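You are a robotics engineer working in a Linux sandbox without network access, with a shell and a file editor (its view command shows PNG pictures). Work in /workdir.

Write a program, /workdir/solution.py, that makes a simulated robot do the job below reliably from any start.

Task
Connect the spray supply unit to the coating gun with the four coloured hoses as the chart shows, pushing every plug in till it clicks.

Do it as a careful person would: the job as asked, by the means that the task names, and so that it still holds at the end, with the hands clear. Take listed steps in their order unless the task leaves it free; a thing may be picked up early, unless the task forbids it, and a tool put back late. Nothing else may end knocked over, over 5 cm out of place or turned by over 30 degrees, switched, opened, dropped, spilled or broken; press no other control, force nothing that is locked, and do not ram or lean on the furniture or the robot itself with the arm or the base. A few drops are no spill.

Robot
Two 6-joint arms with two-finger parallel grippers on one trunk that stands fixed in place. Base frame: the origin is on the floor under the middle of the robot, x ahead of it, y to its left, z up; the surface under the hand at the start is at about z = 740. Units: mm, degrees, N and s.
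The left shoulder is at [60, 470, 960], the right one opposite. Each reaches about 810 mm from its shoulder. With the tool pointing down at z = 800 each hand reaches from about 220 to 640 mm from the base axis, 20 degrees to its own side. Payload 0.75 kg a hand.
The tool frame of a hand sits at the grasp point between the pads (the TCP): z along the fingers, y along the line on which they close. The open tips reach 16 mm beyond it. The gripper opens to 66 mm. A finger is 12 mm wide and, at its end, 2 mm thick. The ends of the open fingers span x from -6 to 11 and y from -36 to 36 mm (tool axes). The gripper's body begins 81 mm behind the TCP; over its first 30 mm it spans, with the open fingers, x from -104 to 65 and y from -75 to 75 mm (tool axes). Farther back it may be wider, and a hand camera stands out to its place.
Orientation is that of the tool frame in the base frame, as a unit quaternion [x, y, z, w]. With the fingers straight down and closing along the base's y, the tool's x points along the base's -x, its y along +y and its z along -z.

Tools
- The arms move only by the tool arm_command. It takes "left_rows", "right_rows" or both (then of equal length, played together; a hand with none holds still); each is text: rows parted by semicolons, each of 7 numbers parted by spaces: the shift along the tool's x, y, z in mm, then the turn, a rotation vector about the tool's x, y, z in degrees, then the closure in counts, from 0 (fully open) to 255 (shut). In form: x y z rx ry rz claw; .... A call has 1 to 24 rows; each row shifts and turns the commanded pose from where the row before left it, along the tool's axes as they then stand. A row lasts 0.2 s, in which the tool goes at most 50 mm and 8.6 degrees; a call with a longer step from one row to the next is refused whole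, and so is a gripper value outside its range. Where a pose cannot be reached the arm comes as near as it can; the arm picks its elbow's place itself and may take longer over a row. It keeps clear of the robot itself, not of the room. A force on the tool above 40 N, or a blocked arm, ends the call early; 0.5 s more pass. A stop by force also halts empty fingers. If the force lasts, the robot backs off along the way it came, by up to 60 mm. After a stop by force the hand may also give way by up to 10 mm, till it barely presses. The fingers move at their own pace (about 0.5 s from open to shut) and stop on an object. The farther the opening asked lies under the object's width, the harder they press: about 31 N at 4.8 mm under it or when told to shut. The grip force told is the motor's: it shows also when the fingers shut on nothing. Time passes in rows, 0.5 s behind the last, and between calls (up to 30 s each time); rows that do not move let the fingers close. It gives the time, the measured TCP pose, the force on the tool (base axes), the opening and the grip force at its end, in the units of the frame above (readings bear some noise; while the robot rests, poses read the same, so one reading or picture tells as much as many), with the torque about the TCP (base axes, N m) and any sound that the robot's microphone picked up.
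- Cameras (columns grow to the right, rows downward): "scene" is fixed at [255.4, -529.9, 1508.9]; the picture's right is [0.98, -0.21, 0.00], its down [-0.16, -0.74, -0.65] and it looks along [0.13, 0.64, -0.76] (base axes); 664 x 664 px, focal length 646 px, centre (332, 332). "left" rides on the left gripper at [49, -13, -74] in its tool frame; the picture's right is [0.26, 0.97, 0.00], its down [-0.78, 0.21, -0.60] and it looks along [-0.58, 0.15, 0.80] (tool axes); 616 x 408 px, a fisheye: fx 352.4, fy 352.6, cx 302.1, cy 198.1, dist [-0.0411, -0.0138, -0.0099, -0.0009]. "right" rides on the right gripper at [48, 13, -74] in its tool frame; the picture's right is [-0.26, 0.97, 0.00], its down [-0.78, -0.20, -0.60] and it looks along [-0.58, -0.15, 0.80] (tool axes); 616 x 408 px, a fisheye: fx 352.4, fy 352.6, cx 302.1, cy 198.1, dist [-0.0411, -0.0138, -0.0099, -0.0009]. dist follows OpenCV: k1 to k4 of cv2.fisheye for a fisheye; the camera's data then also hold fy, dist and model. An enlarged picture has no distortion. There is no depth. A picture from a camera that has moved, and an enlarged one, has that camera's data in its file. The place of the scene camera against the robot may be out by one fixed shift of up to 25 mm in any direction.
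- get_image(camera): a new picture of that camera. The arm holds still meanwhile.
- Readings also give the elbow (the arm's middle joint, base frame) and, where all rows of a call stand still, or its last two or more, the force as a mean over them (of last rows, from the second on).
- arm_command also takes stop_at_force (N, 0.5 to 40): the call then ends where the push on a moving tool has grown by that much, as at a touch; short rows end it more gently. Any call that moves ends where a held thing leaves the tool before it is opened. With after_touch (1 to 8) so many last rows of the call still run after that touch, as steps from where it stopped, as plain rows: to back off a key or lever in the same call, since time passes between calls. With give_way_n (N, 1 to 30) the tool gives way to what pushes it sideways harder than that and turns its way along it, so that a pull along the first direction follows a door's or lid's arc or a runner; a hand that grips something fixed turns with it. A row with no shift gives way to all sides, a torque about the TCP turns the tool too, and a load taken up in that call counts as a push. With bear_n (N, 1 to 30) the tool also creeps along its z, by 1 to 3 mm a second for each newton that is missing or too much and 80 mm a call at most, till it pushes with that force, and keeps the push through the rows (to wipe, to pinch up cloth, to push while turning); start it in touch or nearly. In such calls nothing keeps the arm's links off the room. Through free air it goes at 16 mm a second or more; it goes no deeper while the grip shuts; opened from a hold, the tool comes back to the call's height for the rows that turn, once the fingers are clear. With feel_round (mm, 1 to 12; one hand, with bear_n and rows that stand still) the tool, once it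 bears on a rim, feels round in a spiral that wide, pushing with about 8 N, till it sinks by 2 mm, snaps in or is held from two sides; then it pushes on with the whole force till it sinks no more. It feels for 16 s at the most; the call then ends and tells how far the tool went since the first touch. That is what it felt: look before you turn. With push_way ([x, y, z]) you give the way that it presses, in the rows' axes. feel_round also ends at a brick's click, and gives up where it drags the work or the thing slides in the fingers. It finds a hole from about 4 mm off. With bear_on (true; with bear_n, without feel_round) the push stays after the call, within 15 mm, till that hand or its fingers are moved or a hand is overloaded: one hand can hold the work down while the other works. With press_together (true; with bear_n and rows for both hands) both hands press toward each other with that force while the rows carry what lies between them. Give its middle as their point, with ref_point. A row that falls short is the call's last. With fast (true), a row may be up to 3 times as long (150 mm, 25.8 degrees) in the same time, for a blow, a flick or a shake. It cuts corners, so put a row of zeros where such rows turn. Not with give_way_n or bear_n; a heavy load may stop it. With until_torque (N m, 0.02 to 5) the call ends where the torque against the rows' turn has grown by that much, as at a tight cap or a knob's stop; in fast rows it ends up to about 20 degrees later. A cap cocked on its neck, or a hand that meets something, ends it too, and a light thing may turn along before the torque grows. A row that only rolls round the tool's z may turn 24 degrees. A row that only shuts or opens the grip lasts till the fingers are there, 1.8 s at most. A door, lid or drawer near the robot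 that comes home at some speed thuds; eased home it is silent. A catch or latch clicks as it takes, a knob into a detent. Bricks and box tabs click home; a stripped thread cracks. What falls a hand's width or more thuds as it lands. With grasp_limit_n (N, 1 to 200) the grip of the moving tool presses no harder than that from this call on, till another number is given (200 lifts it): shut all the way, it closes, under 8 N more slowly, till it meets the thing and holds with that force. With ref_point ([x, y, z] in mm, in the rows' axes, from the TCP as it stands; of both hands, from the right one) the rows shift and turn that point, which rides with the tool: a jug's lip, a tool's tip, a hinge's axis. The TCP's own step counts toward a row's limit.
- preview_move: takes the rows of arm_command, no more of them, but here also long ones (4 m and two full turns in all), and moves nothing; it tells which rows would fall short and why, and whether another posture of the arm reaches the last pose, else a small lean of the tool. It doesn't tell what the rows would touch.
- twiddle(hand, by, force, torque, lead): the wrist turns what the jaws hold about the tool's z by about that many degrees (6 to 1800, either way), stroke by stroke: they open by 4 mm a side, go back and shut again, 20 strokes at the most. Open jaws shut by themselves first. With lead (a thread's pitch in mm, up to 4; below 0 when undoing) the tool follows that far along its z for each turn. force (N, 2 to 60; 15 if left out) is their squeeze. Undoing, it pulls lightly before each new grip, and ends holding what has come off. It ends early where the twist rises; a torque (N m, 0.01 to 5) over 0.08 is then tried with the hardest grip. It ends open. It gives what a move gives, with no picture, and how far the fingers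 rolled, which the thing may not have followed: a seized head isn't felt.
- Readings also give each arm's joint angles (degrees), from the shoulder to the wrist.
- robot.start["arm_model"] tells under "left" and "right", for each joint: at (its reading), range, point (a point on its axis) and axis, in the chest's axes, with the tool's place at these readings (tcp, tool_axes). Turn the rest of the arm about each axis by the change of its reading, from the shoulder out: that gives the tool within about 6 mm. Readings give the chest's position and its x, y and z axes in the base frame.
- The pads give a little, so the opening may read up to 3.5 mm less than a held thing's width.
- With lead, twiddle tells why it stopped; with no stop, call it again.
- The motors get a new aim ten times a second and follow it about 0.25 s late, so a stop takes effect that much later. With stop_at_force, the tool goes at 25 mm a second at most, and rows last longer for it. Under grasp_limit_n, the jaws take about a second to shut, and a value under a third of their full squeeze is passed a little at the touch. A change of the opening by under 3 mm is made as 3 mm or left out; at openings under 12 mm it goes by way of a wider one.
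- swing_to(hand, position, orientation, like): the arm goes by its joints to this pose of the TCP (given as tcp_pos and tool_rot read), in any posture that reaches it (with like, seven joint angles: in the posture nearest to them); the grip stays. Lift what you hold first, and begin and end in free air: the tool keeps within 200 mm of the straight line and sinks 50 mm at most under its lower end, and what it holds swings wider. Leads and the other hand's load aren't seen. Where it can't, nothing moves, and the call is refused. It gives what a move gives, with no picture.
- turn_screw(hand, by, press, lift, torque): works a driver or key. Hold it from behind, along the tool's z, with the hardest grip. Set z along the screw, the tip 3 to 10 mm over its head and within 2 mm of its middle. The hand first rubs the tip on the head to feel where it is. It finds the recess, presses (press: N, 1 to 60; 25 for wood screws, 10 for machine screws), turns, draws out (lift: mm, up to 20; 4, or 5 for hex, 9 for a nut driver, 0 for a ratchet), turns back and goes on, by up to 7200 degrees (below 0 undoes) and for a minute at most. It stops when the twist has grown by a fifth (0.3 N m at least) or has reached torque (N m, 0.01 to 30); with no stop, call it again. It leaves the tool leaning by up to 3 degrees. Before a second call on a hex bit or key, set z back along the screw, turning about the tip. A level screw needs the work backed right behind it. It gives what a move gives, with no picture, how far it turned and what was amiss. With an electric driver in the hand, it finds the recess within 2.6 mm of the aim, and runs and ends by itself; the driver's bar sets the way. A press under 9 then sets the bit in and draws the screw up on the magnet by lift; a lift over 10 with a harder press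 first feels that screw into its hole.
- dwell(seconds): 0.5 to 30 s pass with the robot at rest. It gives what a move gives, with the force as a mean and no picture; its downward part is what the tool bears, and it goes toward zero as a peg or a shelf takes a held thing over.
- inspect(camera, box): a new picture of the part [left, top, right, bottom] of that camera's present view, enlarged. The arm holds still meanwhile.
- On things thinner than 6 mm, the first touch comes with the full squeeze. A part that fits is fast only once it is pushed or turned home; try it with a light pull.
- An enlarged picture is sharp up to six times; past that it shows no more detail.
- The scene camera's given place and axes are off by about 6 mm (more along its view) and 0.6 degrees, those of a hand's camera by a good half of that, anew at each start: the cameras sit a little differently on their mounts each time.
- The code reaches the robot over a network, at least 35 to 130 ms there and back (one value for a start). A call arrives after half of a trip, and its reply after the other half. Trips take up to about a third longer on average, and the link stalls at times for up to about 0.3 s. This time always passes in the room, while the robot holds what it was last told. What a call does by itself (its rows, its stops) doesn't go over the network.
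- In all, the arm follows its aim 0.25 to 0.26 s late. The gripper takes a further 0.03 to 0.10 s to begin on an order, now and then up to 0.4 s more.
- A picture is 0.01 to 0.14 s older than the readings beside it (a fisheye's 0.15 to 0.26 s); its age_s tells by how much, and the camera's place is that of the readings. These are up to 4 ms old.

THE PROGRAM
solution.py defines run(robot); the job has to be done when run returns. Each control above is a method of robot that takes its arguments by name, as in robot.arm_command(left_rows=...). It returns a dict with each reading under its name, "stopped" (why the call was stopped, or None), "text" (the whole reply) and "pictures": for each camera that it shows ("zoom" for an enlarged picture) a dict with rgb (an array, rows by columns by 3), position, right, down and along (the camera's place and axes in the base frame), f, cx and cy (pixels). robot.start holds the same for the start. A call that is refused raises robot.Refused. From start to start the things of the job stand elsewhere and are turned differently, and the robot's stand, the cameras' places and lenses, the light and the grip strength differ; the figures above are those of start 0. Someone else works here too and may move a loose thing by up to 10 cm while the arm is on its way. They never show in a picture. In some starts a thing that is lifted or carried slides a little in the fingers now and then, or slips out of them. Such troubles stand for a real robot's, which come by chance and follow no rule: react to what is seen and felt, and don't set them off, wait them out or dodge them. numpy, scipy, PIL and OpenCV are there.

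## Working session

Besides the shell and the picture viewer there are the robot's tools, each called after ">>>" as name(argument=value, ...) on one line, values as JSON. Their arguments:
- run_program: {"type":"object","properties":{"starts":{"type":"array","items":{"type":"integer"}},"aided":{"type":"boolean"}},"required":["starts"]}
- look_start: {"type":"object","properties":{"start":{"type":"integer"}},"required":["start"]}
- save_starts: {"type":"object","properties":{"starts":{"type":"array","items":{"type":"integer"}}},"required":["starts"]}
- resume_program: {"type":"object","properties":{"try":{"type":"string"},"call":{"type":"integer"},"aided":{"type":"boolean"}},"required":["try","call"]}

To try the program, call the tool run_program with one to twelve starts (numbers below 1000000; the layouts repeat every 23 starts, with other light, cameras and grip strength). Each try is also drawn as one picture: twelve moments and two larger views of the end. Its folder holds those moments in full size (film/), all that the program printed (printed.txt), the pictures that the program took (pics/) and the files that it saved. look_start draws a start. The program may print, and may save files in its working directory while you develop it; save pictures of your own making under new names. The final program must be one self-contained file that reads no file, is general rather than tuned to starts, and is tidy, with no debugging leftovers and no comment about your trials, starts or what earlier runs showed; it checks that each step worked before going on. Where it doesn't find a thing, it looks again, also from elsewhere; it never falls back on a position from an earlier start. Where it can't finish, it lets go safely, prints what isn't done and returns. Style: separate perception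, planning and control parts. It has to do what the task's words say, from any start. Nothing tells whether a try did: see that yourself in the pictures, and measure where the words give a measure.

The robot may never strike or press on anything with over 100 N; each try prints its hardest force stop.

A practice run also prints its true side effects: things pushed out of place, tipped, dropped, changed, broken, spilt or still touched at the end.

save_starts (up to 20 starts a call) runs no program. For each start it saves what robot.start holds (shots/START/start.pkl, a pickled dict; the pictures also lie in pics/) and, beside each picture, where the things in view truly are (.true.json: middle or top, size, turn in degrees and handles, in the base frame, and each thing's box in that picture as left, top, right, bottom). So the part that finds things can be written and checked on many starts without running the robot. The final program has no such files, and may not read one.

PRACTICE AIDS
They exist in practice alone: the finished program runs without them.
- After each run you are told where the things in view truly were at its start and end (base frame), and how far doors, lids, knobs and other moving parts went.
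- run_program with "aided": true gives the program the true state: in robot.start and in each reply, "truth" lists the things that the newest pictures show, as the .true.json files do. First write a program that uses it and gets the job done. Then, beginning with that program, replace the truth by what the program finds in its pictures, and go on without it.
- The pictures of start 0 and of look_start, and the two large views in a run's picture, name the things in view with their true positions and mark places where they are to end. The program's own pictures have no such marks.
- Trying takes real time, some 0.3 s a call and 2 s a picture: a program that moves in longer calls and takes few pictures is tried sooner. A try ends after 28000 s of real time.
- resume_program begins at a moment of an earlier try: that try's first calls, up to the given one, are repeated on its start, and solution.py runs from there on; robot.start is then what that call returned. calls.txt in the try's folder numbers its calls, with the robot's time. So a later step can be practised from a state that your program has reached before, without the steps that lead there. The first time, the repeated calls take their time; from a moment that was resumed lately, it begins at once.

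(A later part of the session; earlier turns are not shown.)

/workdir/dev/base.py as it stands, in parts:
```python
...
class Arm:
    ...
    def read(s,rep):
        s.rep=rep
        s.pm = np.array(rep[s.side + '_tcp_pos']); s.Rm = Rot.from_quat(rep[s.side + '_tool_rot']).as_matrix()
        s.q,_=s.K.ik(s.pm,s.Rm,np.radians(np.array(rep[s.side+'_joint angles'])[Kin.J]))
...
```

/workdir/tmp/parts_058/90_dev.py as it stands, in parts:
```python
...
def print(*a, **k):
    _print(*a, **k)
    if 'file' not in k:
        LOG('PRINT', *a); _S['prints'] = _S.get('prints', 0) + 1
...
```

```bash
cd /workdir && cat parts/00_head.py parts/30_arm.py; sed -n '/^def inward/,/^def plug_box/p' parts/20_plan.py
```

```text
"""Connects the spray supply unit to the coating gun with four hoses, as the chart shows.

The file has three parts. Perception finds sockets, plugs and the chart in the pictures of the hand
cameras. Planning chooses hands, grasps and paths. Control moves the arms and checks every step.
Lengths are in mm and angles in degrees.
"""
import copy
import itertools
import re
from contextlib import suppress
from dataclasses import dataclass, field, replace
from functools import cached_property, partial

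import cv2
import numpy as np
from scipy.optimize import least_squares
from scipy.spatial.transform import Rotation

# The bench and the two units. The units face the robot; each has a row of four sockets.
TABLE = 740.0
SOCKET_Z = TABLE + 50.5
SOCKET_PITCH = 46.0
RING_RADIUS = {'supply': 10.3, 'gun': 10.12}  # the ring's dark rim shows only on the light face
UNIT_HALF_WIDTH = 107.0
UNIT_DEPTH = 110.0
UNIT_HEIGHT = {'supply': 110.0, 'gun': 90.0}
UNIT_TOP_LOAD = {'supply': (12.0, 125.0), 'gun': (15.0, 135.0)}  # gauges, gun: set back by, height
OUTWARD = {'supply': 1, 'gun': -1}  # the way along y that leads away from the other unit
LABEL_SIZE = {'supply': (45.0, 15.0), 'gun': (26.0, 25.0)}

# The chart leans back behind the units. Each of its bars joins two fields that name sockets.
CHART_LEAN = 19.0
FIELD_SIZE = {'supply': (150.0, 52.0), 'gun': (80.0, 52.0)}

# A plug, in its own frame: the origin is the middle of the hexagon, x points to the tip.
HEX_RADIUS = 8.5
HEX_HALF = 12.8
PLUG_HALF = 23.0
FERRULE_END = 4.25
SEAT = 10.8  # from the middle of a plug that is home to the front of the socket's ring
HOSE_LENGTH = 470.0
HOSE_REACH = 390.0  # along the table, from a socket to the loose end of its hose
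VIVID = ('blue', 'yellow', 'red')  # the fourth hose is white

# How a loose plug may lie: the height of its middle, and how far its tip dips. Its hose can hold it up.
FLAT, NOSE_DOWN = (HEX_RADIUS, 0), (14, 30)
ON_TABLE = [FLAT, NOSE_DOWN, (17, 12), (27, 15)]
ALOFT = list(itertools.product(range(40, 141, 10), range(-60, 41, 20)))  # dragged onto other hoses, or onto a unit

# The gripper, in the tool frame.
TIP_Z = 16.0
TIP_X = (-1.3, 9.0)
FULL_OPENING = 66.0

X_AXIS, Y_AXIS, Z_AXIS = np.eye(3)


def unit_vector(v):
    return v / np.maximum(np.linalg.norm(v, axis=-1, keepdims=True), 1e-9)


def turn(vector):
    return Rotation.from_rotvec(vector, degrees=True).as_matrix()


def turn_of(matrix):
    return Rotation.from_matrix(matrix).as_rotvec(degrees=True)


def grid(*axes):
    return np.stack(np.meshgrid(*axes, indexing='ij'), -1).reshape(-1, len(axes)).astype(float)


@dataclass(frozen=True, eq=False)
class Pose:
    """A place and an orientation, or a stack of them."""
    p: np.ndarray
    R: np.ndarray = field(default_factory=lambda: np.eye(3))

    def __matmul__(self, other):
        return Pose(self.p + other.p @ self.R.T, self.R @ other.R)

    def inverse(self):
        return Pose(-self.p @ self.R, self.R.T)

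    def place(self, points):
        return points @ np.swapaxes(self.R, -1, -2) + (self.p if self.p.ndim == 1 else self.p[:, None])

    def local(self, points):
        return (points - self.p) @ self.R

    def shifted(self, by):
        return Pose(self.p + by, self.R)

    def varied(self, change):
        """The pose after a shift, then a yaw, pitch and roll, all in its own axes."""
        change = np.asarray(change, float)
        return self @ Pose(change[..., :3], Rotation.from_euler('ZYX', change[..., 3:], degrees=True).as_matrix())

    @property
    def heading(self):
        return np.degrees(np.arctan2(self.R[1, 0], self.R[0, 0]))

    @property
    def tilt(self):
        return np.degrees(np.arcsin(self.R[2, 0]))


@dataclass(frozen=True, eq=False)
class Box:
    """A block whose sides lie along the base axes."""
    low: np.ndarray
    high: np.ndarray

    def distance(self, points):
        gap = np.maximum(self.low - points, points - self.high)
        return np.linalg.norm(np.maximum(gap, 0), axis=-1) + np.minimum(gap.max(-1), 0)

    def planes(self, margin=0.0):
        return np.vstack([np.eye(3), -np.eye(3)]), np.r_[self.high, -self.low] + margin


# ======================================================================================================
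# Control
# ======================================================================================================

class Setback(Exception):
    """A step did not work out."""


def pose_in(reply, side):
    return Pose(np.array(reply[f'{side}_tcp_pos'], float), Rotation.from_quat(reply[f'{side}_tool_rot']).as_matrix())


def camera_in(picture):
    axes = np.transpose([picture['right'], picture['down'], picture['along']])
    return Pose(np.array(picture['position'], float), Rotation.from_matrix(axes).as_matrix())


class Lags:
    """How far each joint trails its command: by a sag, and by friction against the way it last went."""

    def __init__(self):
        self.values = np.array([[0, -0.45, 0.05, 0, 0, 0], [0.22, 1.15, 0.5, 0.22, 0.22, 0.2]]).T
        self.doubts = np.tile(np.diag([0.3, 0.15]) ** 2, (6, 1, 1))

    def expected(self, ways):
        return self.values[:, 0] + ways * self.values[:, 1]

    def learn(self, seen, ways, travel):
        """A Kalman filter for each joint."""
        self.doubts += np.diag([0.02, 0.008]) ** 2 * (1 + travel / 3)
        for k in np.flatnonzero(ways):
            slope = np.array([1, ways[k]])
            gain = self.doubts[k] @ slope / (slope @ self.doubts[k] @ slope + 0.1 ** 2)
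            self.values[k] += gain * np.clip(seen[k] - slope @ self.values[k], -1, 1)
            self.doubts[k] -= np.outer(gain, slope @ self.doubts[k])
        self.values[:, 1] = self.values[:, 1].clip(0.05)


class Arm:
    """One arm with its gripper and camera. Poses are the true ones, as far as the bench knows them."""
    STIFFNESS = np.array([2.8, 2.8, 2.8, 1.5, 2.4, 2.8])  # of the joints, in N m per degree
    LONGEST_TURN = 15.0  # of a joint, in one row

    def __init__(self, robot, side, bench):
        self.robot, self.side, self.bench = robot, side, bench
        self.lags = Lags()
        self.sounds, self.finger_views = [], []
        self.take_in(robot.start)
        self.command, self.asked_opening = self.read, FULL_OPENING
        self.given_mount = self.mount = self.read.inverse() @ camera_in(robot.start['pictures'][side])
        self.cast = colour_cast(View(robot.start['pictures'][side], self.read, self.mount, self.opening))

    @property
    def chain(self):
        return self.bench.chains[self.side]

    @property
    def pose(self):
        return self.chain.forward(self.joints)[0]

    def command_for(self, joints):
        return self.chain.given.forward(joints)[0]

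    def call(self, control, **arguments):
        try:
            return getattr(self.robot, control)(**arguments)
        except self.robot.Refused as refusal:
            raise Setback(f'the robot refused a call: {refusal}') from refusal

    def take_in(self, reply):
        self.read = pose_in(reply, self.side)
        self.joints = self.chain.given.solve(self.read, np.array(reply[f'{self.side}_joint angles'])[Chain.MOVING])[0]
        self.opening = reply[f'{self.side}_opening']
        self.force = np.array(reply[f'{self.side}_force'])
        self.stopped = reply['stopped']
        self.sounds += re.findall(r'heard: (.*)', reply['text'])

    def view_of(self, picture):
        joints = self.chain.given.solve(camera_in(picture) @ self.given_mount.inverse(), self.joints)[0]
        return View(picture, self.chain.forward(joints)[0], self.mount, self.opening, joints, self.cast)

    def find_fingers(self, picture):
        """Takes in one more picture of the open fingers, which show where the camera truly sits. Returns its view."""
        self.finger_views.append(View(picture, Pose(np.zeros(3)), self.given_mount, self.opening))
        self.mount = measure_mount(self.finger_views)
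        return self.view_of(picture)

    def look(self, points=None):
        """A new picture; with points, an enlarged one of the part that holds them."""
        if points is None:
            return self.view_of(self.call('get_image', camera=self.side)['pictures'][self.side])
        whole = View(self.robot.start['pictures'][self.side], self.pose, self.mount, self.opening)
        pixels = whole.project(points)
        half = np.clip(np.ptp(pixels, axis=0).max() / 2 + 4, 52, whole.size.min() / 2 - 1)
        middle = np.clip((pixels.min(0) + pixels.max(0)) / 2, half, whole.size - half)
        box = [int(value) for value in (*(middle - half), *(middle + half))]
        return self.view_of(self.call('inspect', camera=self.side, box=box)['pictures']['zoom'])

    def rows(self, start, commands, longest=45.0, widest=8.3):
        claw = round(255 * (1 - self.asked_opening / FULL_OPENING))
        rows = []
        for before, command in zip([start, *commands], commands):
            step = before.inverse() @ command
            count = int(max(np.linalg.norm(step.p) / longest, np.linalg.norm(turn_of(step.R)) / widest)) + 1
            part = turn_of(step.R) / count
            rows += [' '.join(f'{value:.3f}' for value in (*step.p @ turn(k * part) / count, *part)) + f' {claw}'
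                     for k in range(count)]
        return rows

    def send(self, commands):
        """Commands these poses, a row each, and holds the last for one more. Returns whether all rows ran."""
        rows, self.command = self.rows(self.command, [*commands, commands[-1]]), commands[-1]
        for first in range(0, len(rows), 24):
            reply = self.call('arm_command', **{f'{self.side}_rows': ';'.join(rows[first:first + 24])})
            self.take_in(reply)
            if self.stopped or 'out of reach' in reply['text']:
                self.command = self.read
                return False
        return True

    def course(self, stops, stride):
        """The commands that take the hand through these poses: each joint is led by as much as it is going to trail.

        Also returns each joint's last angle, and how far it goes since it last turns back.
        """
        stops, joints = [self.pose, *stops], self.joints
        runs, commands = np.zeros(6), []
        for pose in (pose for a, b in zip(stops, stops[1:]) for pose in self.chain.between(a, b, stride)):
            last, (joints, _) = joints, self.chain.solve(pose, joints)
            step = joints - last
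            runs = np.where(step * runs >= 0, runs + step, np.where(np.abs(step) > 0.04, step, runs))
            lead = self.lags.expected(np.sign(runs) * (np.abs(runs) > 0.04))
            between = np.linspace(last, joints, int(np.abs(step).max() / self.LONGEST_TURN) + 2)[1:]
            commands += [self.command_for(each + lead) for each in between]
        return commands, joints, runs

    def can_go(self, *stops):
        """Whether the robot would let the hand get to the last of these poses."""
        commands = self.course(stops, 60.0)[0]
        rows = self.rows(self.command, commands[::-(len(commands) // 20 + 1)][::-1], 500, 90)
        reply = self.call('preview_move', **{f'{self.side}_rows': ';'.join(rows)})
        return not re.search(rf'row {len(rows)}\b', reply['text'])

    def move(self, *stops, stride=30.0):
        before = self.joints
        commands, joints, runs = self.course(stops, stride)
        complete = self.send(commands)
        if self.stopped:
            raise Setback(f'the {self.side} arm was stopped: {self.stopped}')
        ways = np.sign(runs) * (np.abs(runs) > 0.04)
        seen = self.chain.given.solve(self.command, joints)[0] - self.joints
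        if not complete or np.abs(seen - self.lags.expected(ways)).max() > 2.5:
            self.relax()
            if np.linalg.norm(self.pose.p - stops[-1].p) > 25:
                raise Setback(f'the {self.side} arm did not get to its place')
            return
        moved, direct = self.joints - before, np.abs(joints - before - runs) < 0.01
        went = np.where(direct & (np.abs(moved) > 0.06), np.sign(moved), ways * (direct | (np.abs(runs) > 0.5)))
        self.lags.learn(seen, went, np.abs(moved).sum())

    def reach(self, pose, within, point=np.zeros(3)):
        """Goes slowly to the pose, and corrects till the point (in the tool frame) is that near its place."""
        for _ in range(4):
            self.move(pose, stride=10.0)
            miss = np.linalg.norm(self.pose.place(point) - pose.place(point))
            if miss < within:
                return
        if miss > within + 3:
            raise Setback(f'the {self.side} arm did not get to its place')

    def push(self, pose, point, force):
        """Aims at the pose, pushes the point (in the tool frame) ahead with the force for a moment, and eases off."""
        joints = self.chain.solve(pose, self.joints)[0]
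        slopes = self.chain.forward(joints)[1]
        ways = np.clip(3000 * np.linalg.pinv(slopes)[:, 0], -1, 1) * np.sign(force)
        levers = slopes[0] + np.cross(slopes[3:].T, pose.R @ point)[:, 0] / Chain.HAND_LENGTH
        pressing = self.command_for(joints + self.lags.expected(ways) + levers / 1000 * force / self.STIFFNESS)
        self.send([pressing] * 4 + [self.command_for(joints + self.lags.expected(0))])

    def travel(self, goal, boxes):
        self.move(*route(self.chain, self.pose, goal, max(self.opening, self.asked_opening), boxes))

    def grip(self, opening):
        self.asked_opening = opening
        self.send([self.command] * 2)

    def relax(self):
        """Takes the push off the joints."""
        self.send([self.command_for(self.joints + self.lags.expected(0))])
        self.anchor()

    def anchor(self):
        """Gives the robot the present command as an absolute pose, since a hard contact may have changed its own."""
        with suppress(self.robot.Refused):
            self.take_in(self.robot.swing_to(hand=self.side, position=self.command.p.tolist(),
                                             orientation=Rotation.from_matrix(self.command.R).as_quat().tolist(),
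                                             like=np.insert(self.joints, 2, 0).tolist()))

    def heard(self, sound):
        return any(sound in each for each in self.sounds)
def inward(chain, pitch, yaws=(0, 15, 30, 45, 60)):
    """Ways to look at something from the front, turning ever more to the other arm's side."""
    return [(-yaw * chain.outward, pitch + lean) for yaw in yaws for lean in (0, 12, -12, 24)]


def downward(heading):
    """Ways to look down at something, the steepest first, turned as near as may be to the heading."""
    return sorted(itertools.product(range(-120, 121, 30), (-10, 2, 14, 26)),
                  key=lambda way: way[1] + 0.1 * abs(way[0] - heading))


def route(chain, start, goal, opening, boxes):
    """Waypoints from start to goal: straight if they are close, otherwise up, over and down."""
    wanted = min(12, clearance(stacked([start, goal]), opening, boxes).min() - 1)
    near = np.linalg.norm(goal.p - start.p) < 60 and np.abs(chain.angles(goal) - chain.angles(start)).max() < 30
    for height in [0] * int(near) + [TABLE + 100, TABLE + 130, TABLE + 160]:
        ends = [end.shifted(-unit_vector(end.R[:, 2] - Z_AXIS) * 1.03 * max(height - end.p[2], 0))
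                for end in (start, goal)]
        stops = [start, *ends, goal]
        path = [pose for a, b in zip(stops, stops[1:]) for pose in chain.between(a, b, 12)]
        if clearance(stacked(path), opening, boxes).min() >= wanted:
            break
    return [stop for stop, last in zip(stops[1:], stops) if stop is goal or np.linalg.norm(stop.p - last.p) > 1]


def plug_box(socket, margin=0.0):
```

```bash
cd /workdir/runs/058_start1160 && python ../../dev/mont.py ../../tmp/m.png 3 560 0 v231.jpg v234.jpg v235.jpg v367.jpg v370.jpg v371.jpg v519.jpg v523.jpg v172.jpg; ls v2[2-3]*.jpg v3[5-6]*.jpg | tr '\n' ' '; sed -n '1,/^def find_plugs/p' ../../parts/10_vision.py
```

```text
v221.jpg v223.jpg v226.jpg v229.jpg v231.jpg v234.jpg v235.jpg v239.jpg v351.jpg v353.jpg v355.jpg v357.jpg v359.jpg v361.jpg v364.jpg v367.jpg 

# ======================================================================================================
# Perception
# ======================================================================================================

def ramp(value, low, high):
    return np.clip((value - low) / (high - low), 0, 1)


def sample(image, pixels):
    """The image's values at these pixels, which may come in an array of any shape."""
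    flat = pixels.reshape(-1, 2).astype(np.float32)
    padded = np.resize(flat, (len(flat) // 1000 + 1, 1000, 2)) if len(flat) else np.zeros((1, 1, 2), np.float32)
    values = cv2.remap(image, padded, None, cv2.INTER_LINEAR, borderMode=cv2.BORDER_REPLICATE)
    return values.reshape(-1, *image.shape[2:])[:len(flat)].reshape(pixels.shape[:-1] + image.shape[2:])


def hidden_by(planes, eye, points):
    """Whether the line from the eye to each point passes through the convex body inside the planes."""
    normals, offsets = planes
    room = offsets - normals @ eye
    rate = (points - eye) @ normals.T
    at = room / np.where(np.abs(rate) < 1e-9, 1e-9, rate)
    return np.where(rate < 0, at, 0).max(-1).clip(0) < np.where(rate >= 0, at, 1).min(-1).clip(None, 1)


def finger_planes(opening, side, margin):
    """One finger as a wedge, in the tool frame; side is +1 or -1."""
    normals = np.array([[0, 0, 1], [0, -side, -0.105], [0, side, 0.46], [-1, 0, 0.39], [1, 0, 0.34], [1, 0, 0],
                        [0, 0, -1]])
    at_tip = np.array([0, -opening / 2, opening / 2 + 2, -TIP_X[0], TIP_X[1], TIP_X[1] + 13, TIP_Z + 62])
    return normals, at_tip + normals[:, 2] * TIP_Z + margin


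class View:
    """A picture of a hand camera, with the poses of that camera and of its hand."""

    def __init__(self, picture, hand, mount, opening, joints=None, cast=1.0):
        self.picture, self.hand, self.mount, self.opening = picture, hand, mount, opening
        self.joints, self.cast = joints, cast
        self.size = np.array(picture['rgb'].shape[1::-1])
        self.camera = hand @ mount
        self.eye = self.camera.p
        self.focal = np.array([picture['f'], picture.get('fy', picture['f'])])
        self.centre = np.array([picture['cx'], picture['cy']])
        self.bend = np.r_[picture['dist'][::-1], 1] if picture.get('model') == 'fisheye' else None

    def project(self, points):
        local = self.camera.local(points)
        if self.bend is None:
            return local[..., :2] / np.maximum(local[..., 2:], 1) * self.focal + self.centre
        angle = np.minimum(np.arctan2(np.hypot(local[..., :1], local[..., 1:2]), local[..., 2:]), 1.3)
        return unit_vector(local[..., :2]) * angle * np.polyval(self.bend, angle ** 2) * self.focal + self.centre

    def ray(self, pixels):
        flat = (np.asarray(pixels, float) - self.centre) / self.focal
        angle = radius = np.linalg.norm(flat, axis=-1, keepdims=True)
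        if self.bend is None:
            angle = np.arctan(radius)
        else:
            for _ in range(8):
                angle = np.minimum(radius / np.polyval(self.bend, angle ** 2), 1.3)
        return np.concatenate([unit_vector(flat) * np.sin(angle), np.cos(angle)], -1) @ self.camera.R.T

    def at_height(self, pixels, z):
        ray = self.ray(pixels)
        return self.eye + ray * (z - self.eye[2]) / np.minimum(ray[..., 2:], -1e-3)

    def scale(self, point):
        """Pixels to a millimetre at the point."""
        return self.focal[0] / np.linalg.norm(point - self.eye)

    def shows(self, points, boxes=(), margin=1.0):
        """Whether each point is in the picture, and not behind a finger or one of the boxes."""
        pixels = self.project(points)
        seen = ((pixels > 2) & (pixels < self.size - 3)).all(-1)
        for side in (1, -1):
            seen &= ~hidden_by(finger_planes(self.opening, side, margin), self.mount.p, self.hand.local(points))
        for box in boxes:
            seen &= ~hidden_by(box.planes(), self.eye, points)
        return seen

    @cached_property
    def rgb(self):
        balanced = np.minimum(self.picture['rgb'] / self.cast, 255 / np.max(self.cast))
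        return cv2.GaussianBlur(balanced.astype(np.float32), (0, 0), 0.7)

    @cached_property
    def tone(self):
        return cv2.GaussianBlur(np.sqrt(self.picture['rgb'].astype(np.float32) / 255 + 0.02), (0, 0), 1.0)

    @cached_property
    def goldness(self):
        red, green, blue = cv2.split(self.rgb)
        return (np.minimum(red, green) - blue) / (green + 20)

    @cached_property
    def colours(self):
        """For each hose colour, how much each pixel looks like it, from 0 to 1. Brass counts as yellow."""
        red, green, blue = cv2.split(self.rgb)
        darkest = np.minimum(np.minimum(red, green), blue)
        glare = ramp(darkest, 105, 130)
        yellower, redder = np.minimum(red, green) - blue, red - np.maximum(green, blue)
        maps = {'yellow': np.maximum(ramp(self.goldness, 0.2, 0.42), glare * ramp(yellower, 30, 48))
                * ramp(green / (red + 1), 0.45, 0.6),
                'red': np.maximum(ramp(redder / (red + 20), 0.25, 0.42), glare * ramp(redder, 17, 30)),
                'blue': np.maximum(ramp((blue - np.maximum(green, 1.25 * red)) / (blue + 20), 0.1, 0.25),
                                   glare * ramp(blue - red, 15, 27) * ramp(blue - green, 5, 15))}
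        tint = 1 - darkest / (np.maximum(np.maximum(red, green), blue) + 1)
        size = int(np.clip(36 * self.focal[0] / (self.eye[2] - TABLE), 15, 401))
        ground = cv2.morphologyEx(darkest, cv2.MORPH_OPEN, np.ones((size, size), np.uint8))
        ground = np.maximum(ground, 0.75 * np.median(darkest[green > 1.12 * red + 3].tolist() or [80]))
        maps['white'] = (ramp(darkest / ground, 1.15, 1.45) * ramp(tint, 0.24, 0.15) * ramp(green / (red + 1), 1.2, 1.1)
                         * (1 - np.maximum(maps['red'], maps['blue'])))
        return maps


def colour_cast(view):
    """The camera's gain in each colour against green, from the grey of the fingers."""
    pixels = grid(*(np.arange(10, side - 10, 4) for side in view.size))
    grey = sample(view.rgb, pixels[~view.shows(view.eye + 300 * view.ray(pixels), margin=-3)]) + 1
    return np.median(grey / grey[:, 1:2], axis=0) ** 0.8


# ----- Fitting outlines to the edges in a picture

def line(start, end, count):
    """Points along a straight edge, clear of its ends, with their tangents."""
    start, end = np.asarray(start, float), np.asarray(end, float)
    along = np.linspace(0.1, 0.9, count)[:, None]
    return np.hstack([start + along * (end - start), np.tile(unit_vector(end - start), (count, 1))])


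def arc(centre, radius, first, second, angles):
    """Points along a circle, with their tangents."""
    cos, sin = np.cos(np.radians(angles))[:, None], np.sin(np.radians(angles))[:, None]
    return np.hstack([centre + radius * (cos * first + sin * second), cos * second - sin * first])


def projected_outline(view, pose, outline):
    pixels = view.project(pose.place(outline[:, :3]))
    along = unit_vector(view.project(pose.place(outline[:, :3] + 0.1 * outline[:, 3:])) - pixels)
    return pixels, along[..., ::-1] * [-1, 1]


def nearest_edges(image, pixels, normals, reach, faint):
    """How far along each normal the likeliest edge lies, in pixels, and its strength from 0 to 1."""
    steps = np.arange(-reach - 2, reach + 2.01, 0.5)
    tangents = normals[:, None, ::-1] * [1, -1]
    rows = pixels[:, None] + normals[:, None] * steps[:, None]
    values = sum(sample(image, rows + side * tangents) for side in (-2, 0, 2)) / 3
    rise = np.linalg.norm(values[:, 6:] - values[:, :-6], axis=2)
    offsets = (steps[6:] + steps[:-6])[1:-1] / 2
    before, here, after = rise[:, :-2], rise[:, 1:-1], rise[:, 2:]
    strength = ((here >= before) & (here >= after)) * here ** 2 / (here ** 2 + faint ** 2)
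    best = np.arange(len(pixels)), (strength * np.exp(-(offsets / reach) ** 2)).argmax(1)
    bend = np.minimum(before[best] - 2 * here[best] + after[best], -1e-6)
    return offsets[best[1]] + np.clip(0.25 * (before[best] - after[best]) / bend, -0.5, 0.5), strength[best]


def fit_outline(view, outline_at, prior, spread, change, reaches, faint=0.035):
    """Moves an outline onto the picture's edges.

    The pose is the prior after a change (see Pose.varied) whose parts are expected within spread.
    outline_at(pose) gives the edges that can be seen; reaches tells how far to look in each round, in mm.
    An edge with the contrast faint counts half. Returns the pose and the share of the outline that lies on edges.
    """
    change, spread = np.array(change, float), np.array(spread, float)
    scale = view.scale(prior.p)
    support = 0.0
    for reach in np.maximum(np.array(reaches) * scale, 1.5):
        outline = outline_at(prior.varied(change))
        if len(outline) < 12:
            return prior, 0.0
        pixels, normals = projected_outline(view, prior.varied(change), outline)
        offsets, strength = nearest_edges(view.tone, pixels, normals, reach, faint)
        targets = pixels + normals * offsets[:, None]
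        noise = max(reach / 4, 0.5)
        for _ in range(4):
            nudged = prior.varied(change + np.vstack([np.zeros(6), 0.01 * np.eye(6)]))
            misses = ((view.project(nudged.place(outline[:, :3])) - targets) * normals).sum(-1) / noise
            slopes = (misses[1:] - misses[0]) / 0.01
            weights = 0.5 * strength / (1 + misses[0] ** 2)
            change -= np.linalg.solve((slopes * weights) @ slopes.T + np.diag(spread ** -2),
                                      (slopes * weights) @ misses[0] + change / spread ** 2)
        support = np.mean(strength * np.exp(-(misses[0] * noise / max(0.15 * scale, 1.0)) ** 2))
    return prior.varied(change), support


# ----- The camera's place on the hand

def fingertip_outline(opening, side):
    """The edges of the fingertips that the camera sees; it sits on the side -side of the tool's y."""
    (front, back), half = TIP_X, opening / 2
    edges = [line((back, side * half, TIP_Z), (back + 6.3, side * half, TIP_Z - 20), 10),
             line((back, -side * (half + 1), TIP_Z), (back + 4.4, -side * (half + 2.4), TIP_Z - 14), 10)]
    for y in (half, -half):
        edges += [line((back, y, TIP_Z), (front, y, TIP_Z), 8),
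                  line((front, y, TIP_Z), (front - 2.8, y, TIP_Z - 14), 10)]
    return np.vstack(edges)


def measure_mount(views):
    """The camera's true pose in the tool frame, from where the open fingertips show in views in that frame."""
    first = views[0]
    outline = fingertip_outline(first.opening, -np.sign(first.mount.p[1]))
    across, along = np.arange(-9, 9.1, 0.75), np.arange(-19.5, 19.6, 1.5)
    shifts = grid(across, across, along) @ first.mount.R.T
    normals = projected_outline(first, first.hand, outline)[1]
    pixels = first.project(outline[:, :3] + shifts[:, None])
    score = 0
    for view in views:
        inner, outer = (sample(view.tone, pixels + step * normals) for step in (-2, 2))
        rise = np.linalg.norm(outer - inner, axis=-1)
        score = score + (rise / (rise + 0.05)).mean(1)
    start = np.r_[shifts[score.argmax()], 0, 0, 0]
    fits = [fit_outline(view, lambda pose: outline, view.hand, [4, 4, 4, 0.01, 0.01, 0.01], start, [1, 0.7, 0.5])
            for view in views]
    best = max(support for _, support in fits)
    return first.mount.shifted(-np.median([pose.p for pose, support in fits if support >= 0.8 * best], axis=0))


# ----- Sockets

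def nothing(points):
    return np.zeros(points.shape[:-1], bool)


def find_rings(view, centre, half_size, hidden=nothing):
    """The brass rings of the sockets, as points in the upright plane through centre, the clearest first."""
    ys, zs = (np.arange(-half, half + 0.1) for half in half_size)
    points = centre + grid([0], ys, zs).reshape(len(ys), len(zs), 3)
    seen = view.shows(points) & ~hidden(points)
    pixels = view.project(points)
    gold, light = sample(view.goldness, pixels).clip(0, 0.6), sample(view.tone[..., 0], pixels)
    radius = np.hypot(*np.mgrid[-18:19, -18:19])

    def mean(image, inner, outer):
        kernel = ((radius >= inner) & (radius <= outer)).astype(np.float32)
        share, total = (cv2.filter2D(part.astype(np.float32), -1, kernel / kernel.sum(), borderType=cv2.BORDER_CONSTANT)
                        for part in (seen, image * seen))
        return total / np.maximum(share, 1e-3), share

    (hole, hole_seen), (ring, ring_seen) = mean(light, 0, 2.3), mean(light, 5.5, 9)
    score = (mean(gold, 5.5, 9)[0] - mean(gold, 14, 17)[0]) * (0.4 + ramp(hole / (ring + 0.01), 1, 0.5))
    score = (score * (hole < 0.97 * ring) * (hole_seen > 0.5) * (ring_seen > 0.5)).astype(np.float32)
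    peaks = (score > 0.11) & (score == cv2.dilate(score, np.ones((25, 25), np.uint8)))
    return points[peaks][np.argsort(-score[peaks])]


def fit_ring(view, guess, radius, spread, hidden=nothing):
    """The middle of a socket's ring, ranged by its size, and how well the ring's outline fits."""
    circle = arc(np.zeros(3), radius, Y_AXIS, Z_AXIS, np.arange(0, 360, 3.0))

    def outline_at(pose):
        points = pose.place(circle[:, :3])
        return circle[view.shows(points) & ~hidden(points)]

    pose, support = fit_outline(view, outline_at, Pose(guess), [*spread, 1, 1, 0.1], np.zeros(6),
                                [2, 1.4, 1, 0.7, 0.6], faint=0.15)
    return pose.p, support


# ----- Plugs

def lying(place, heading):
    return Pose(np.array(place, float), turn([0, 0, heading]))


def is_aloft(plug):
    return plug.p[2] > TABLE + 35


def postured(view, plug, posture):
    """The plug in another posture, where the view shows it in the same place."""
    height, dip = posture
    return lying(view.at_height(view.project(plug.p), TABLE + height), plug.heading).varied([0, 0, 0, 0, dip, 0])


def rolled_to(plug, up):
    """The plug's frame, rolled about its axis so that its z points as nearly as may be that way."""
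    axis = plug.R[:, 0]
    side = unit_vector(np.cross(up, axis))
    return Pose(plug.p, np.c_[axis, side, np.cross(axis, side)])


def round_plug(plug, margin):
    """The corners of a block round the plug."""
    return plug.place(grid([-1, 1], [-1, 1], [-1, 1]) * [PLUG_HALF + margin, HEX_RADIUS + margin, margin / 2])


def behind_plug(view, plug):
    """A test for whether the plug hides points from the view."""
    half = np.array([PLUG_HALF - 4, HEX_RADIUS, HEX_RADIUS])
    planes = Box(-half - 8 * X_AXIS, half - 5 * X_AXIS).planes(0.7)
    return lambda points: hidden_by(planes, plug.local(view.eye), plug.local(points))


def plug_match(view, colour, poses, boxes=()):
    """How well the picture's colours fit a plug in each of a stack of poses, from about 0 to 1."""
    axis, sight = poses.R[:, :, 0], unit_vector(poses.p - view.eye)
    side = np.cross(axis, sight)
    sin = np.linalg.norm(side, axis=1, keepdims=True).clip(0.25, 1)
    side, bulge = side / sin, np.sqrt(1 - sin ** 2) / sin
    from_behind = (axis * sight).sum(1, keepdims=True) > 0

    def seen_as(name, along, across):
        along = np.broadcast_to(along, (len(axis), np.shape(along)[-1]))
        points = (poses.p[:, None, None] + along[:, :, None, None] * axis[:, None, None]
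                  + np.array(across)[:, None] * side[:, None, None]).reshape(len(axis), -1, 3)
        seen = view.shows(points, boxes, margin=0.5)
        values = sample(view.colours[name], view.project(points))
        return ((values * seen).sum(1) + 0.3) / (seen.sum(1) + 0.6), seen.mean(1)

    front = HEX_HALF + 6.5 * bulge
    rear = np.where(from_behind, -HEX_HALF + 7.5 * bulge, -HEX_HALF - 6.5 * bulge)
    body, shown = seen_as(colour, rear + 2 + np.linspace(0, 1, 6) * (front - rear - 4), [-5.5, -2.5, 0, 2.5, 5.5])
    beside = seen_as(colour, np.linspace(-9, 11, 5), [-11.5, -10, 10, 11.5])[0]
    ahead = seen_as(colour, front + np.array([2.5, 5]) / sin, [-6, -4.5, 4.5, 6])[0]
    neck = seen_as(colour, np.minimum(rear, -HEX_HALF - 5 * bulge) - [5, 8], [-8.5, -7.5, 7.5, 8.5])[0]
    ferrule = seen_as('yellow', np.minimum(rear, -HEX_HALF + 3 * bulge) - [2.5, 4.5, 6.5], [-2.5, 0, 2.5])[0]
    hose = seen_as(colour, np.array([-27, -31, -35]), [-2, 0, 2])[0]
    return (body * (0.4 + 0.4 * ferrule + 0.2 * hose) - 0.4 * beside - 0.3 * ahead - 0.1 * neck) * ramp(shown, 0.3, 0.7)


def best_match(view, colour, prior, spread, boxes=(), rounds=5):
    """Narrows a random search round the prior. Returns the best change (see Pose.varied) and its match."""
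    rng = np.random.default_rng(0)
    spread = np.array(spread, float)
    middle, width = np.zeros(6), spread
    for _ in range(rounds):
        changes = middle + width * rng.standard_normal((300, 6))
        scores = plug_match(view, colour, prior.varied(changes), boxes) - 0.01 * ((changes / spread) ** 2).sum(1)
        elite = changes[np.argsort(-scores)[:25]]
        middle, width = elite.mean(0), elite.std(0) + 0.08 * spread
    return middle, plug_match(view, colour, prior.varied(middle[None]), boxes)[0]


def plug_places(view, colour, height):
    """Where the colour shows as thick as a plug at this height, the thickest first, and how far it extends there."""
    thickness = cv2.distanceTransform((view.colours[colour] > 0.5).astype(np.uint8), cv2.DIST_L2, 5)
    thickness = cv2.GaussianBlur(thickness, (0, 0), 1.5)
    rows, columns = np.nonzero((thickness > 2) & (thickness == cv2.dilate(thickness, np.ones((7, 7), np.uint8))))
    places = view.at_height(np.c_[columns, rows], TABLE + height)
    ranges = np.linalg.norm(places - view.eye, axis=1)
    radii = thickness[rows, columns] * ranges / view.focal[0]
    with_brass = (np.maximum(view.colours[colour], view.colours['yellow']) > 0.4).astype(np.uint8)
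    _, parts, sizes, _ = cv2.connectedComponentsWithStats(cv2.dilate(with_brass, np.ones((3, 3), np.uint8)))
    spans = sizes[parts[rows, columns]][:, [cv2.CC_STAT_WIDTH, cv2.CC_STAT_HEIGHT]].max(1) * ranges / view.focal[0]
    likely = (radii > 4.6) & (radii < 15) & (ranges < 2 * (view.eye[2] - TABLE) + 60)
    order = np.argsort(-radii[likely])
    return places[likely][order], spans[likely][order]


def find_plugs(view, colour, boxes, area, aloft):
```

View /workdir/tmp/m.png

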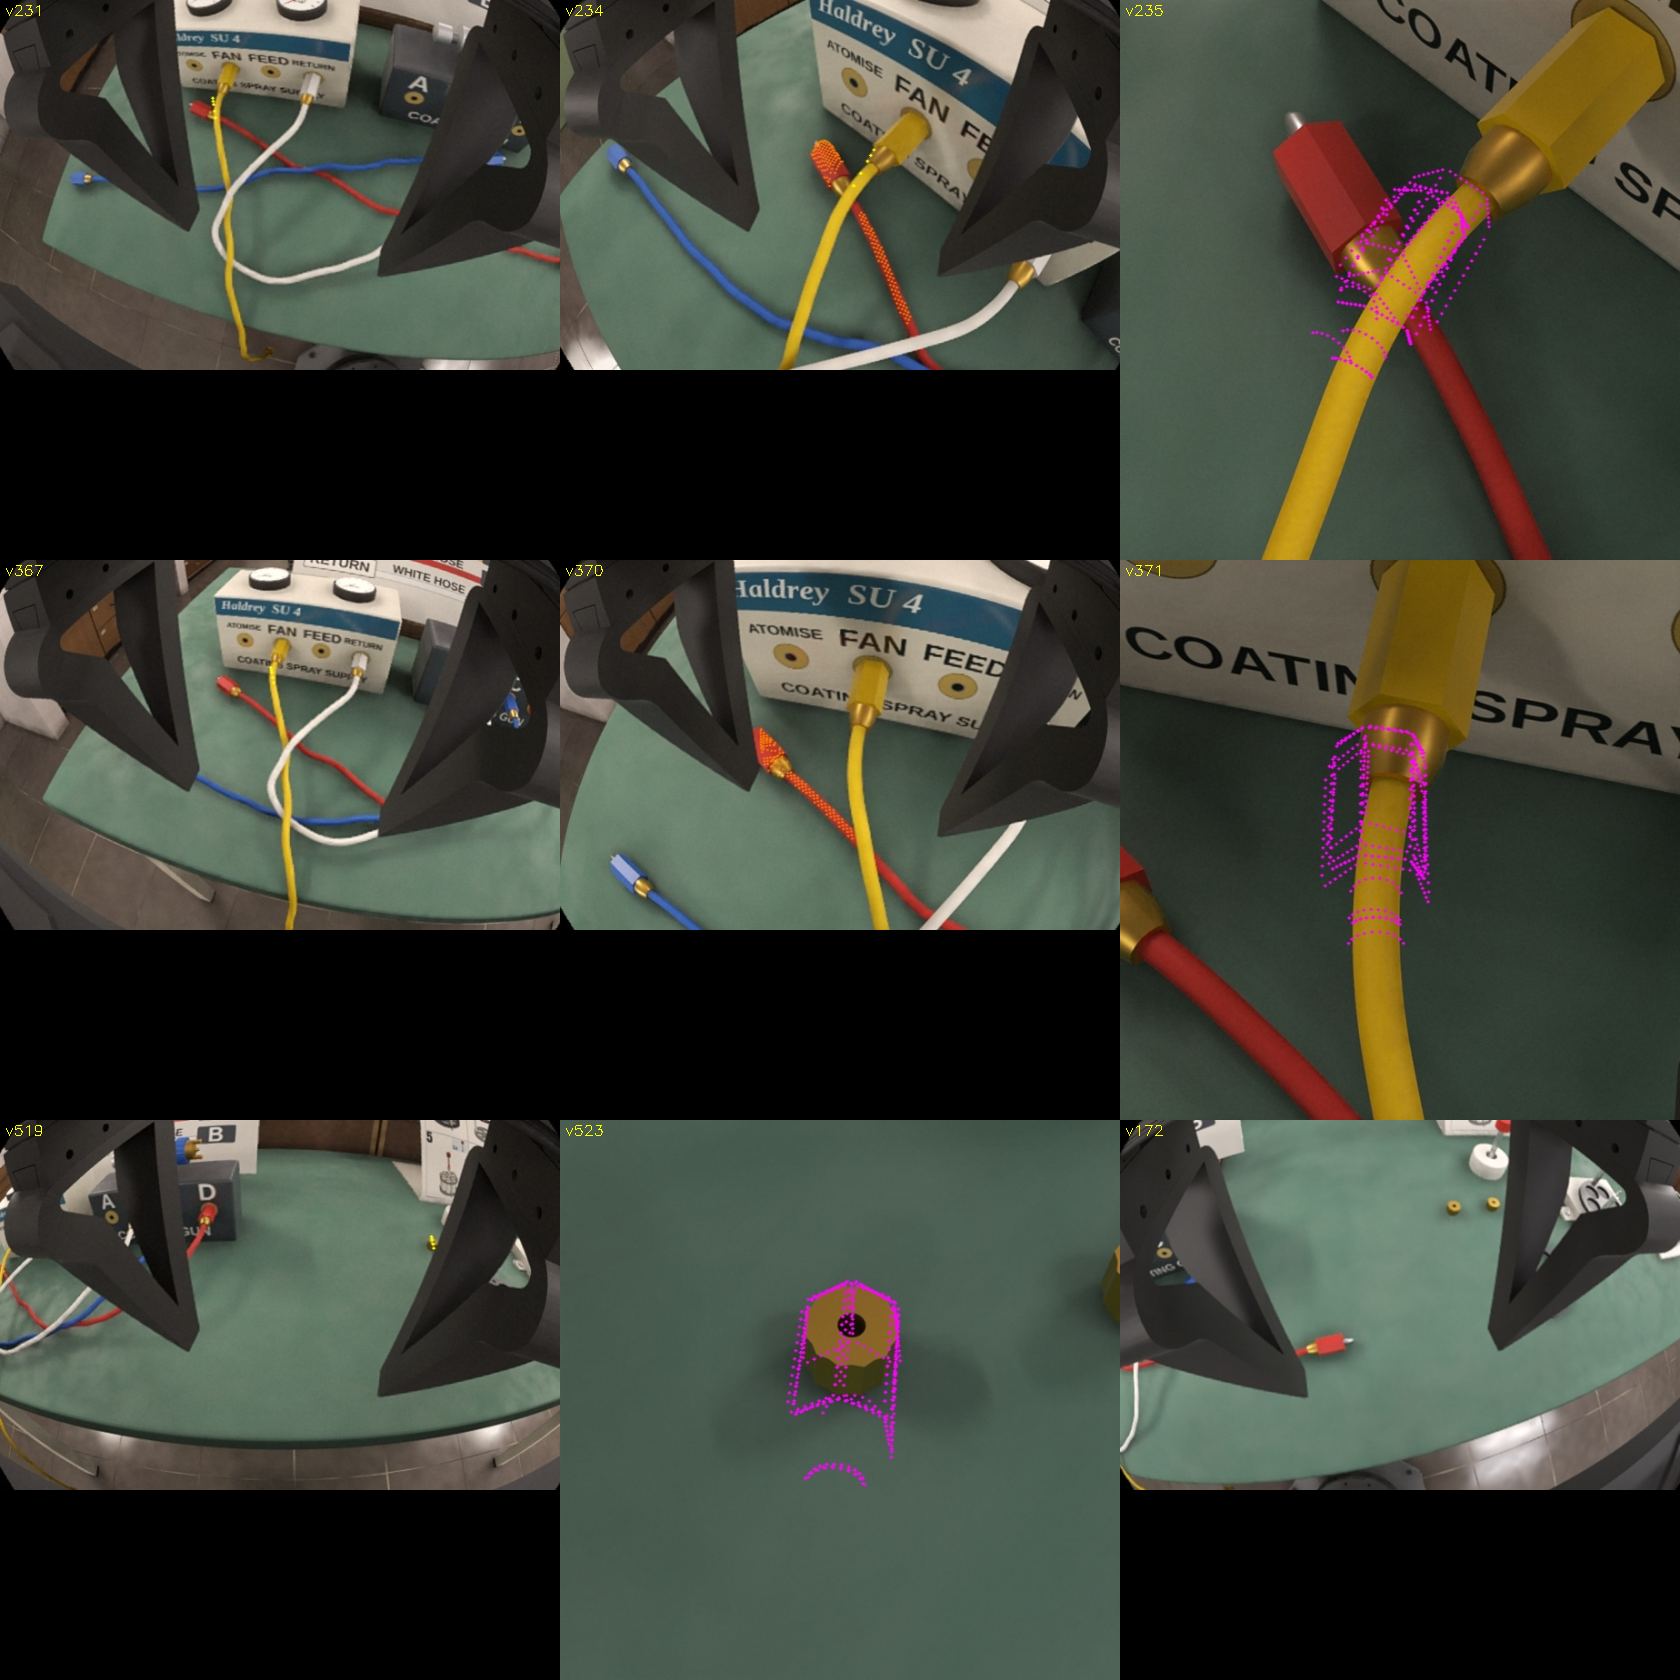

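```bash
cd /workdir && cat > dev/t63.py <<'E'
import re,glob,collections
for f in sorted(glob.glob('runs/0[45][0-9]_*/log.txt')):
    if int(f[5:8])<47: continue
    L=open(f).read().split('\n'); fits=collections.OrderedDict()
    for i,l in enumerate(L):
        m=re.search(r'fit_plug v(\d+) (\w+) \[(.*?)\].*inhand \[(.*?)\].*sup ([\d.]+) match ([-\d.]+)',l)
        if m and float(m[4].split()[2])>25: fits.setdefault((m[1],m[2]),[]).append((float(m[5]),float(m[6]),m[3],i))
    for k,v in fits.items():
        ok=[x for j,x in enumerate(v) if j==0 or (x[0]>.55 and x[1]>.5)]
        b=max(ok)
        if not (b[0]>.45 and b[1]>(.15 if b[0]>.55 else .3)) and '1160' not in f:
            nxt=next((x for x in L[v[-1][3]:] if 'PRINT' in x or 'snap' in x or ' grip 0 ' in x),'')
            print(f[5:19],k,'first %.2f %.2f'%v[0][:2],'max sup %.2f %.2f'%max(v)[:2],b[2],'|',nxt[6:110])
E
python dev/t63.py
```

```text
047_start1100/ ('379', 'red') first 0.00 -0.00 max sup 0.00 -0.00  451.4 -113.1  790.5 | 
048_start1100/ ('316', 'red') first 0.00 0.00 max sup 0.00 0.00  451.4 -113.1  790.5 | 
048_start1100/ ('322', 'yellow') first 0.00 -0.00 max sup 0.00 -0.00 451.4  24.9 790.5 | 
049_start1100/ ('338', 'red') first 0.74 0.00 max sup 0.74 0.00  451.  -112.9  790.1 | 
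050_start1095/ ('312', 'red') first 0.00 -0.00 max sup 0.00 -0.00 446.9 -14.8 790.5 | #325 PRINT white hose to socket 2 of the gun unit: the plug is no longer home
050_start1095/ ('317', 'yellow') first 0.00 -0.00 max sup 0.00 -0.00 446.9 123.2 790.5 | #325 PRINT white hose to socket 2 of the gun unit: the plug is no longer home
050_start1099/ ('303', 'yellow') first 0.31 0.16 max sup 0.33 0.25 492.7  19.  790.3 | 
050_start1099/ ('308', 'blue') first 0.39 0.37 max sup 0.39 0.37 496.2 -66.6 790.9 | 
050_start1099/ ('310', 'red') first 0.00 -0.00 max sup 0.00 -0.00  494.5 -121.4  790.5 | 
051_start1108/ ('325', 'white') first 0.00 -0.00 max sup 0.00 -0.00 493.8 231.1 790.5 | 
051_start1111/ ('312', 'white') first 0.43 0.73 max sup 0.44 0.73 448.4 -21.9 792.1 | 
051_start1112/ ('350', 'red') first 0.00 -0.00 max sup 0.00 -0.00  501.5 -123.9  790.5 | 
052_start1115/ ('299', 'yellow') first 0.57 0.00 max sup 0.90 0.04 545.8  69.3 791.5 | 
052_start1120/ ('353', 'white') first 0.38 0.48 max sup 0.68 0.47 444.5 229.5 795.1 | 
052_start1121/ ('374', 'yellow') first 0.27 0.60 max sup 0.27 0.61 492.8 -57.9 750.5 | #389   l grip 0 0.0
052_start1121/ ('380', 'yellow') first 0.18 0.70 max sup 0.18 0.70 493.2 -54.5 749.  | #389   l grip 0 0.0
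052_start1121/ ('402', 'yellow') first 0.87 0.00 max sup 0.87 0.00 478.3 -23.7 755.6 | #410   r grip 0 5.2
052_start1121/ ('464', 'yellow') first 0.15 -0.05 max sup 0.15 -0.05 498.5 -30.9 791.2 | #484 PRINT yellow hose to socket 1 of the gun unit: the plug is no longer home
052_start1121/ ('470', 'yellow') first 0.11 0.02 max sup 0.13 -0.04 497.5 -29.9 792.1 | #484 PRINT yellow hose to socket 1 of the gun unit: the plug is no longer home
052_start1121/ ('471', 'red') first 0.00 -0.00 max sup 0.00 -0.00  497.1 -168.9  790.5 | #484 PRINT yellow hose to socket 1 of the gun unit: the plug is no longer home
052_start1121/ ('476', 'yellow') first 0.00 -0.00 max sup 0.00 -0.00 497.1 -30.9 790.5 | #484 PRINT yellow hose to socket 1 of the gun unit: the plug is no longer home
052_start1121/ ('482', 'yellow') first 0.14 -0.04 max sup 0.14 -0.04 497.1 -31.1 792.1 | #484 PRINT yellow hose to socket 1 of the gun unit: the plug is no longer home
052_start1121/ ('545', 'blue') first 0.18 -0.14 max sup 0.18 -0.14 498.4 214.6 790.1 | #566 PRINT blue hose to socket 1 of the supply unit: the plug is no longer home
052_start1121/ ('551', 'blue') first 0.17 -0.08 max sup 0.17 -0.08 499.  214.7 790.6 | #566 PRINT blue hose to socket 1 of the supply unit: the plug is no longer home
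052_start1121/ ('554', 'white') first 0.87 0.00 max sup 0.89 0.00 495.3  77.9 790.3 | #566 PRINT blue hose to socket 1 of the supply unit: the plug is no longer home
052_start1121/ ('557', 'blue') first 0.00 -0.00 max sup 0.00 -0.00 497.4 215.  790.5 | #566 PRINT blue hose to socket 1 of the supply unit: the plug is no longer home
052_start1121/ ('563', 'blue') first 0.22 -0.16 max sup 0.22 -0.16 497.6 215.  790.9 | #566 PRINT blue hose to socket 1 of the supply unit: the plug is no longer home
052_start1126/ ('335', 'white') first 0.44 0.48 max sup 0.68 0.46 495.6 178.  794.7 | 
053_start1121/ ('339', 'white') first 0.77 0.03 max sup 0.80 0.03 494.8  78.9 791.1 | #351 PRINT blue hose to socket 1 of the supply unit: the plug is no longer home
053_start1121/ ('342', 'blue') first 0.00 -0.00 max sup 0.00 -0.00 497.4 215.  790.5 | #351 PRINT blue hose to socket 1 of the supply unit: the plug is no longer home
054_start1121/ ('300', 'yellow') first 0.40 0.40 max sup 0.40 0.40 375.5 184.  749.  | #311   l grip 0 14.0
054_start1121/ ('305', 'yellow') first 0.42 0.92 max sup 0.49 0.90 384.4 191.6 749.8 | #311   l grip 0 14.0
054_start1121/ ('322', 'yellow') first 0.04 -0.02 max sup 0.04 -0.02 377.7 246.2 748.3 | #322 PRINT yellow hose to socket 2 of the supply unit: the plug is not where it was expected
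054_start1121/ ('352', 'yellow') first 0.43 0.95 max sup 0.49 0.89 383.4 207.8 750.3 | #358   l grip 0 14.4
054_start1121/ ('376', 'blue') first 0.18 -0.14 max sup 0.18 -0.14 498.3 215.2 790.3 | #397 PRINT blue hose to socket 1 of the supply unit: the plug is no longer home
054_start1121/ ('382', 'blue') first 0.15 -0.08 max sup 0.16 -0.14 499.2 214.7 790.7 | #397 PRINT blue hose to socket 1 of the supply unit: the plug is no longer home
054_start1121/ ('385', 'white') first 0.78 0.04 max sup 0.84 0.04 494.4  79.  791.1 | #397 PRINT blue hose to socket 1 of the supply unit: the plug is no longer home
054_start1121/ ('388', 'blue') first 0.00 -0.00 max sup 0.00 -0.00 497.4 215.  790.5 | #397 PRINT blue hose to socket 1 of the supply unit: the plug is no longer home
054_start1121/ ('394', 'blue') first 0.23 -0.16 max sup 0.23 -0.16 497.6 215.2 790.8 | #397 PRINT blue hose to socket 1 of the supply unit: the plug is no longer home
055_start1130/ ('47', 'yellow') first 0.22 0.71 max sup 0.35 0.69 290.2 241.4 750.4 | #58 PRINT yellow hose to socket 2 of the supply unit: the left arm was stopped: stopped in row 3 (left h
055_start1130/ ('51', 'yellow') first 0.36 0.70 max sup 0.36 0.70 290.2 250.3 749.  | #58 PRINT yellow hose to socket 2 of the supply unit: the left arm was stopped: stopped in row 3 (left h
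055_start1131/ ('75', 'yellow') first 0.29 0.70 max sup 0.44 0.69 300.7  -2.1 749.8 | #84   l grip 0 14.3
055_start1169/ ('352', 'blue') first 0.40 0.83 max sup 0.48 0.00 434.5 180.7 880.5 | #358 PRINT blue hose to socket 1 of the supply unit: the plug is not where it was expected
055_start1169/ ('355', 'blue') first 0.28 0.72 max sup 0.35 0.78 433.3 173.8 875.4 | #358 PRINT blue hose to socket 1 of the supply unit: the plug is not where it was expected
055_start1169/ ('366', 'blue') first 0.39 0.84 max sup 0.47 0.83 434.8 181.2 880.6 | #375 PRINT blue hose to socket 1 of the supply unit: the plug is not where it was expected
055_start1169/ ('372', 'blue') first 0.29 -0.07 max sup 0.31 -0.15 440.6 183.8 878.1 | #375 PRINT blue hose to socket 1 of the supply unit: the plug is not where it was expected
055_start1169/ ('384', 'blue') first 0.39 0.84 max sup 0.47 0.72 435.  181.3 880.4 | #390   l grip 0 0.0
055_start1169/ ('387', 'blue') first 0.29 0.77 max sup 0.59 -0.00 434.  182.5 874.2 | #390   l grip 0 0.0
055_start1169/ ('401', 'blue') first 0.39 0.84 max sup 0.47 0.83 434.9 181.1 880.3 | #407 PRINT blue hose to socket 1 of the supply unit: the plug is not where it was expected
055_start1169/ ('404', 'blue') first 0.30 0.72 max sup 0.39 0.79 434.  174.5 874.3 | #407 PRINT blue hose to socket 1 of the supply unit: the plug is not where it was expected
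055_start1169/ ('415', 'blue') first 0.39 0.84 max sup 0.47 0.83 435.  180.8 880.4 | #421 PRINT blue hose to socket 1 of the supply unit: the plug is not where it was expected
055_start1169/ ('418', 'blue') first 0.24 0.72 max sup 0.39 0.78 433.8 174.4 874.9 | #421 PRINT blue hose to socket 1 of the supply unit: the plug is not where it was expected
055_start1169/ ('429', 'blue') first 0.41 0.86 max sup 0.43 0.87 438.3 175.9 880.7 | #435 PRINT blue hose to socket 1 of the supply unit: the plug is not where it was expected
055_start1169/ ('432', 'blue') first 0.25 0.60 max sup 0.46 0.37 433.3 169.8 870.6 | #435 PRINT blue hose to socket 1 of the supply unit: the plug is not where it was expected
055_start1169/ ('446', 'blue') first 0.24 0.82 max sup 0.44 0.36 431.9 176.8 874.9 | #449   l grip 0 0.0
055_start1169/ ('460', 'blue') first 0.43 0.85 max sup 0.45 0.84 434.7 180.9 880.4 | #466 PRINT blue hose to socket 1 of the supply unit: the plug is not where it was expected
055_start1169/ ('463', 'blue') first 0.23 0.40 max sup 0.35 -0.00 433.7 173.1 874.9 | #466 PRINT blue hose to socket 1 of the supply unit: the plug is not where it was expected
055_start1169/ ('498', 'blue') first 0.41 0.82 max sup 0.47 0.75 434.4 179.7 879.2 | #504   l grip 0 0.0
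055_start1169/ ('501', 'blue') first 0.35 0.81 max sup 0.53 -0.00 433.1 176.2 873.2 | #504   l grip 0 0.0
055_start1169/ ('511', 'red') first 0.54 0.20 max sup 0.55 0.20 444.6 176.7 793.8 | #519 PRINT Not done: blue hose to socket 1 of the supply unit
058_start1159/ ('381', 'yellow') first 0.70 0.12 max sup 0.70 0.12 453.1  18.8 792.5 | 
058_start1192/ ('279', 'white') first 0.01 -0.02 max sup 0.01 -0.02 407.4 395.4 748.5 | #279 PRINT white hose to socket 4 of the supply unit: the plug is not where it was expected
058_start1192/ ('366', 'white') first 0.44 0.48 max sup 0.75 0.45 446.3 132.8 795.1 | 
058_start1261/ ('360', 'white') first 0.00 -0.00 max sup 0.00 -0.00 448.1 131.2 790.5 | 
058_start1261/ ('363', 'blue') first 0.00 -0.00 max sup 0.00 -0.00 448.1 269.2 790.5 | 
```

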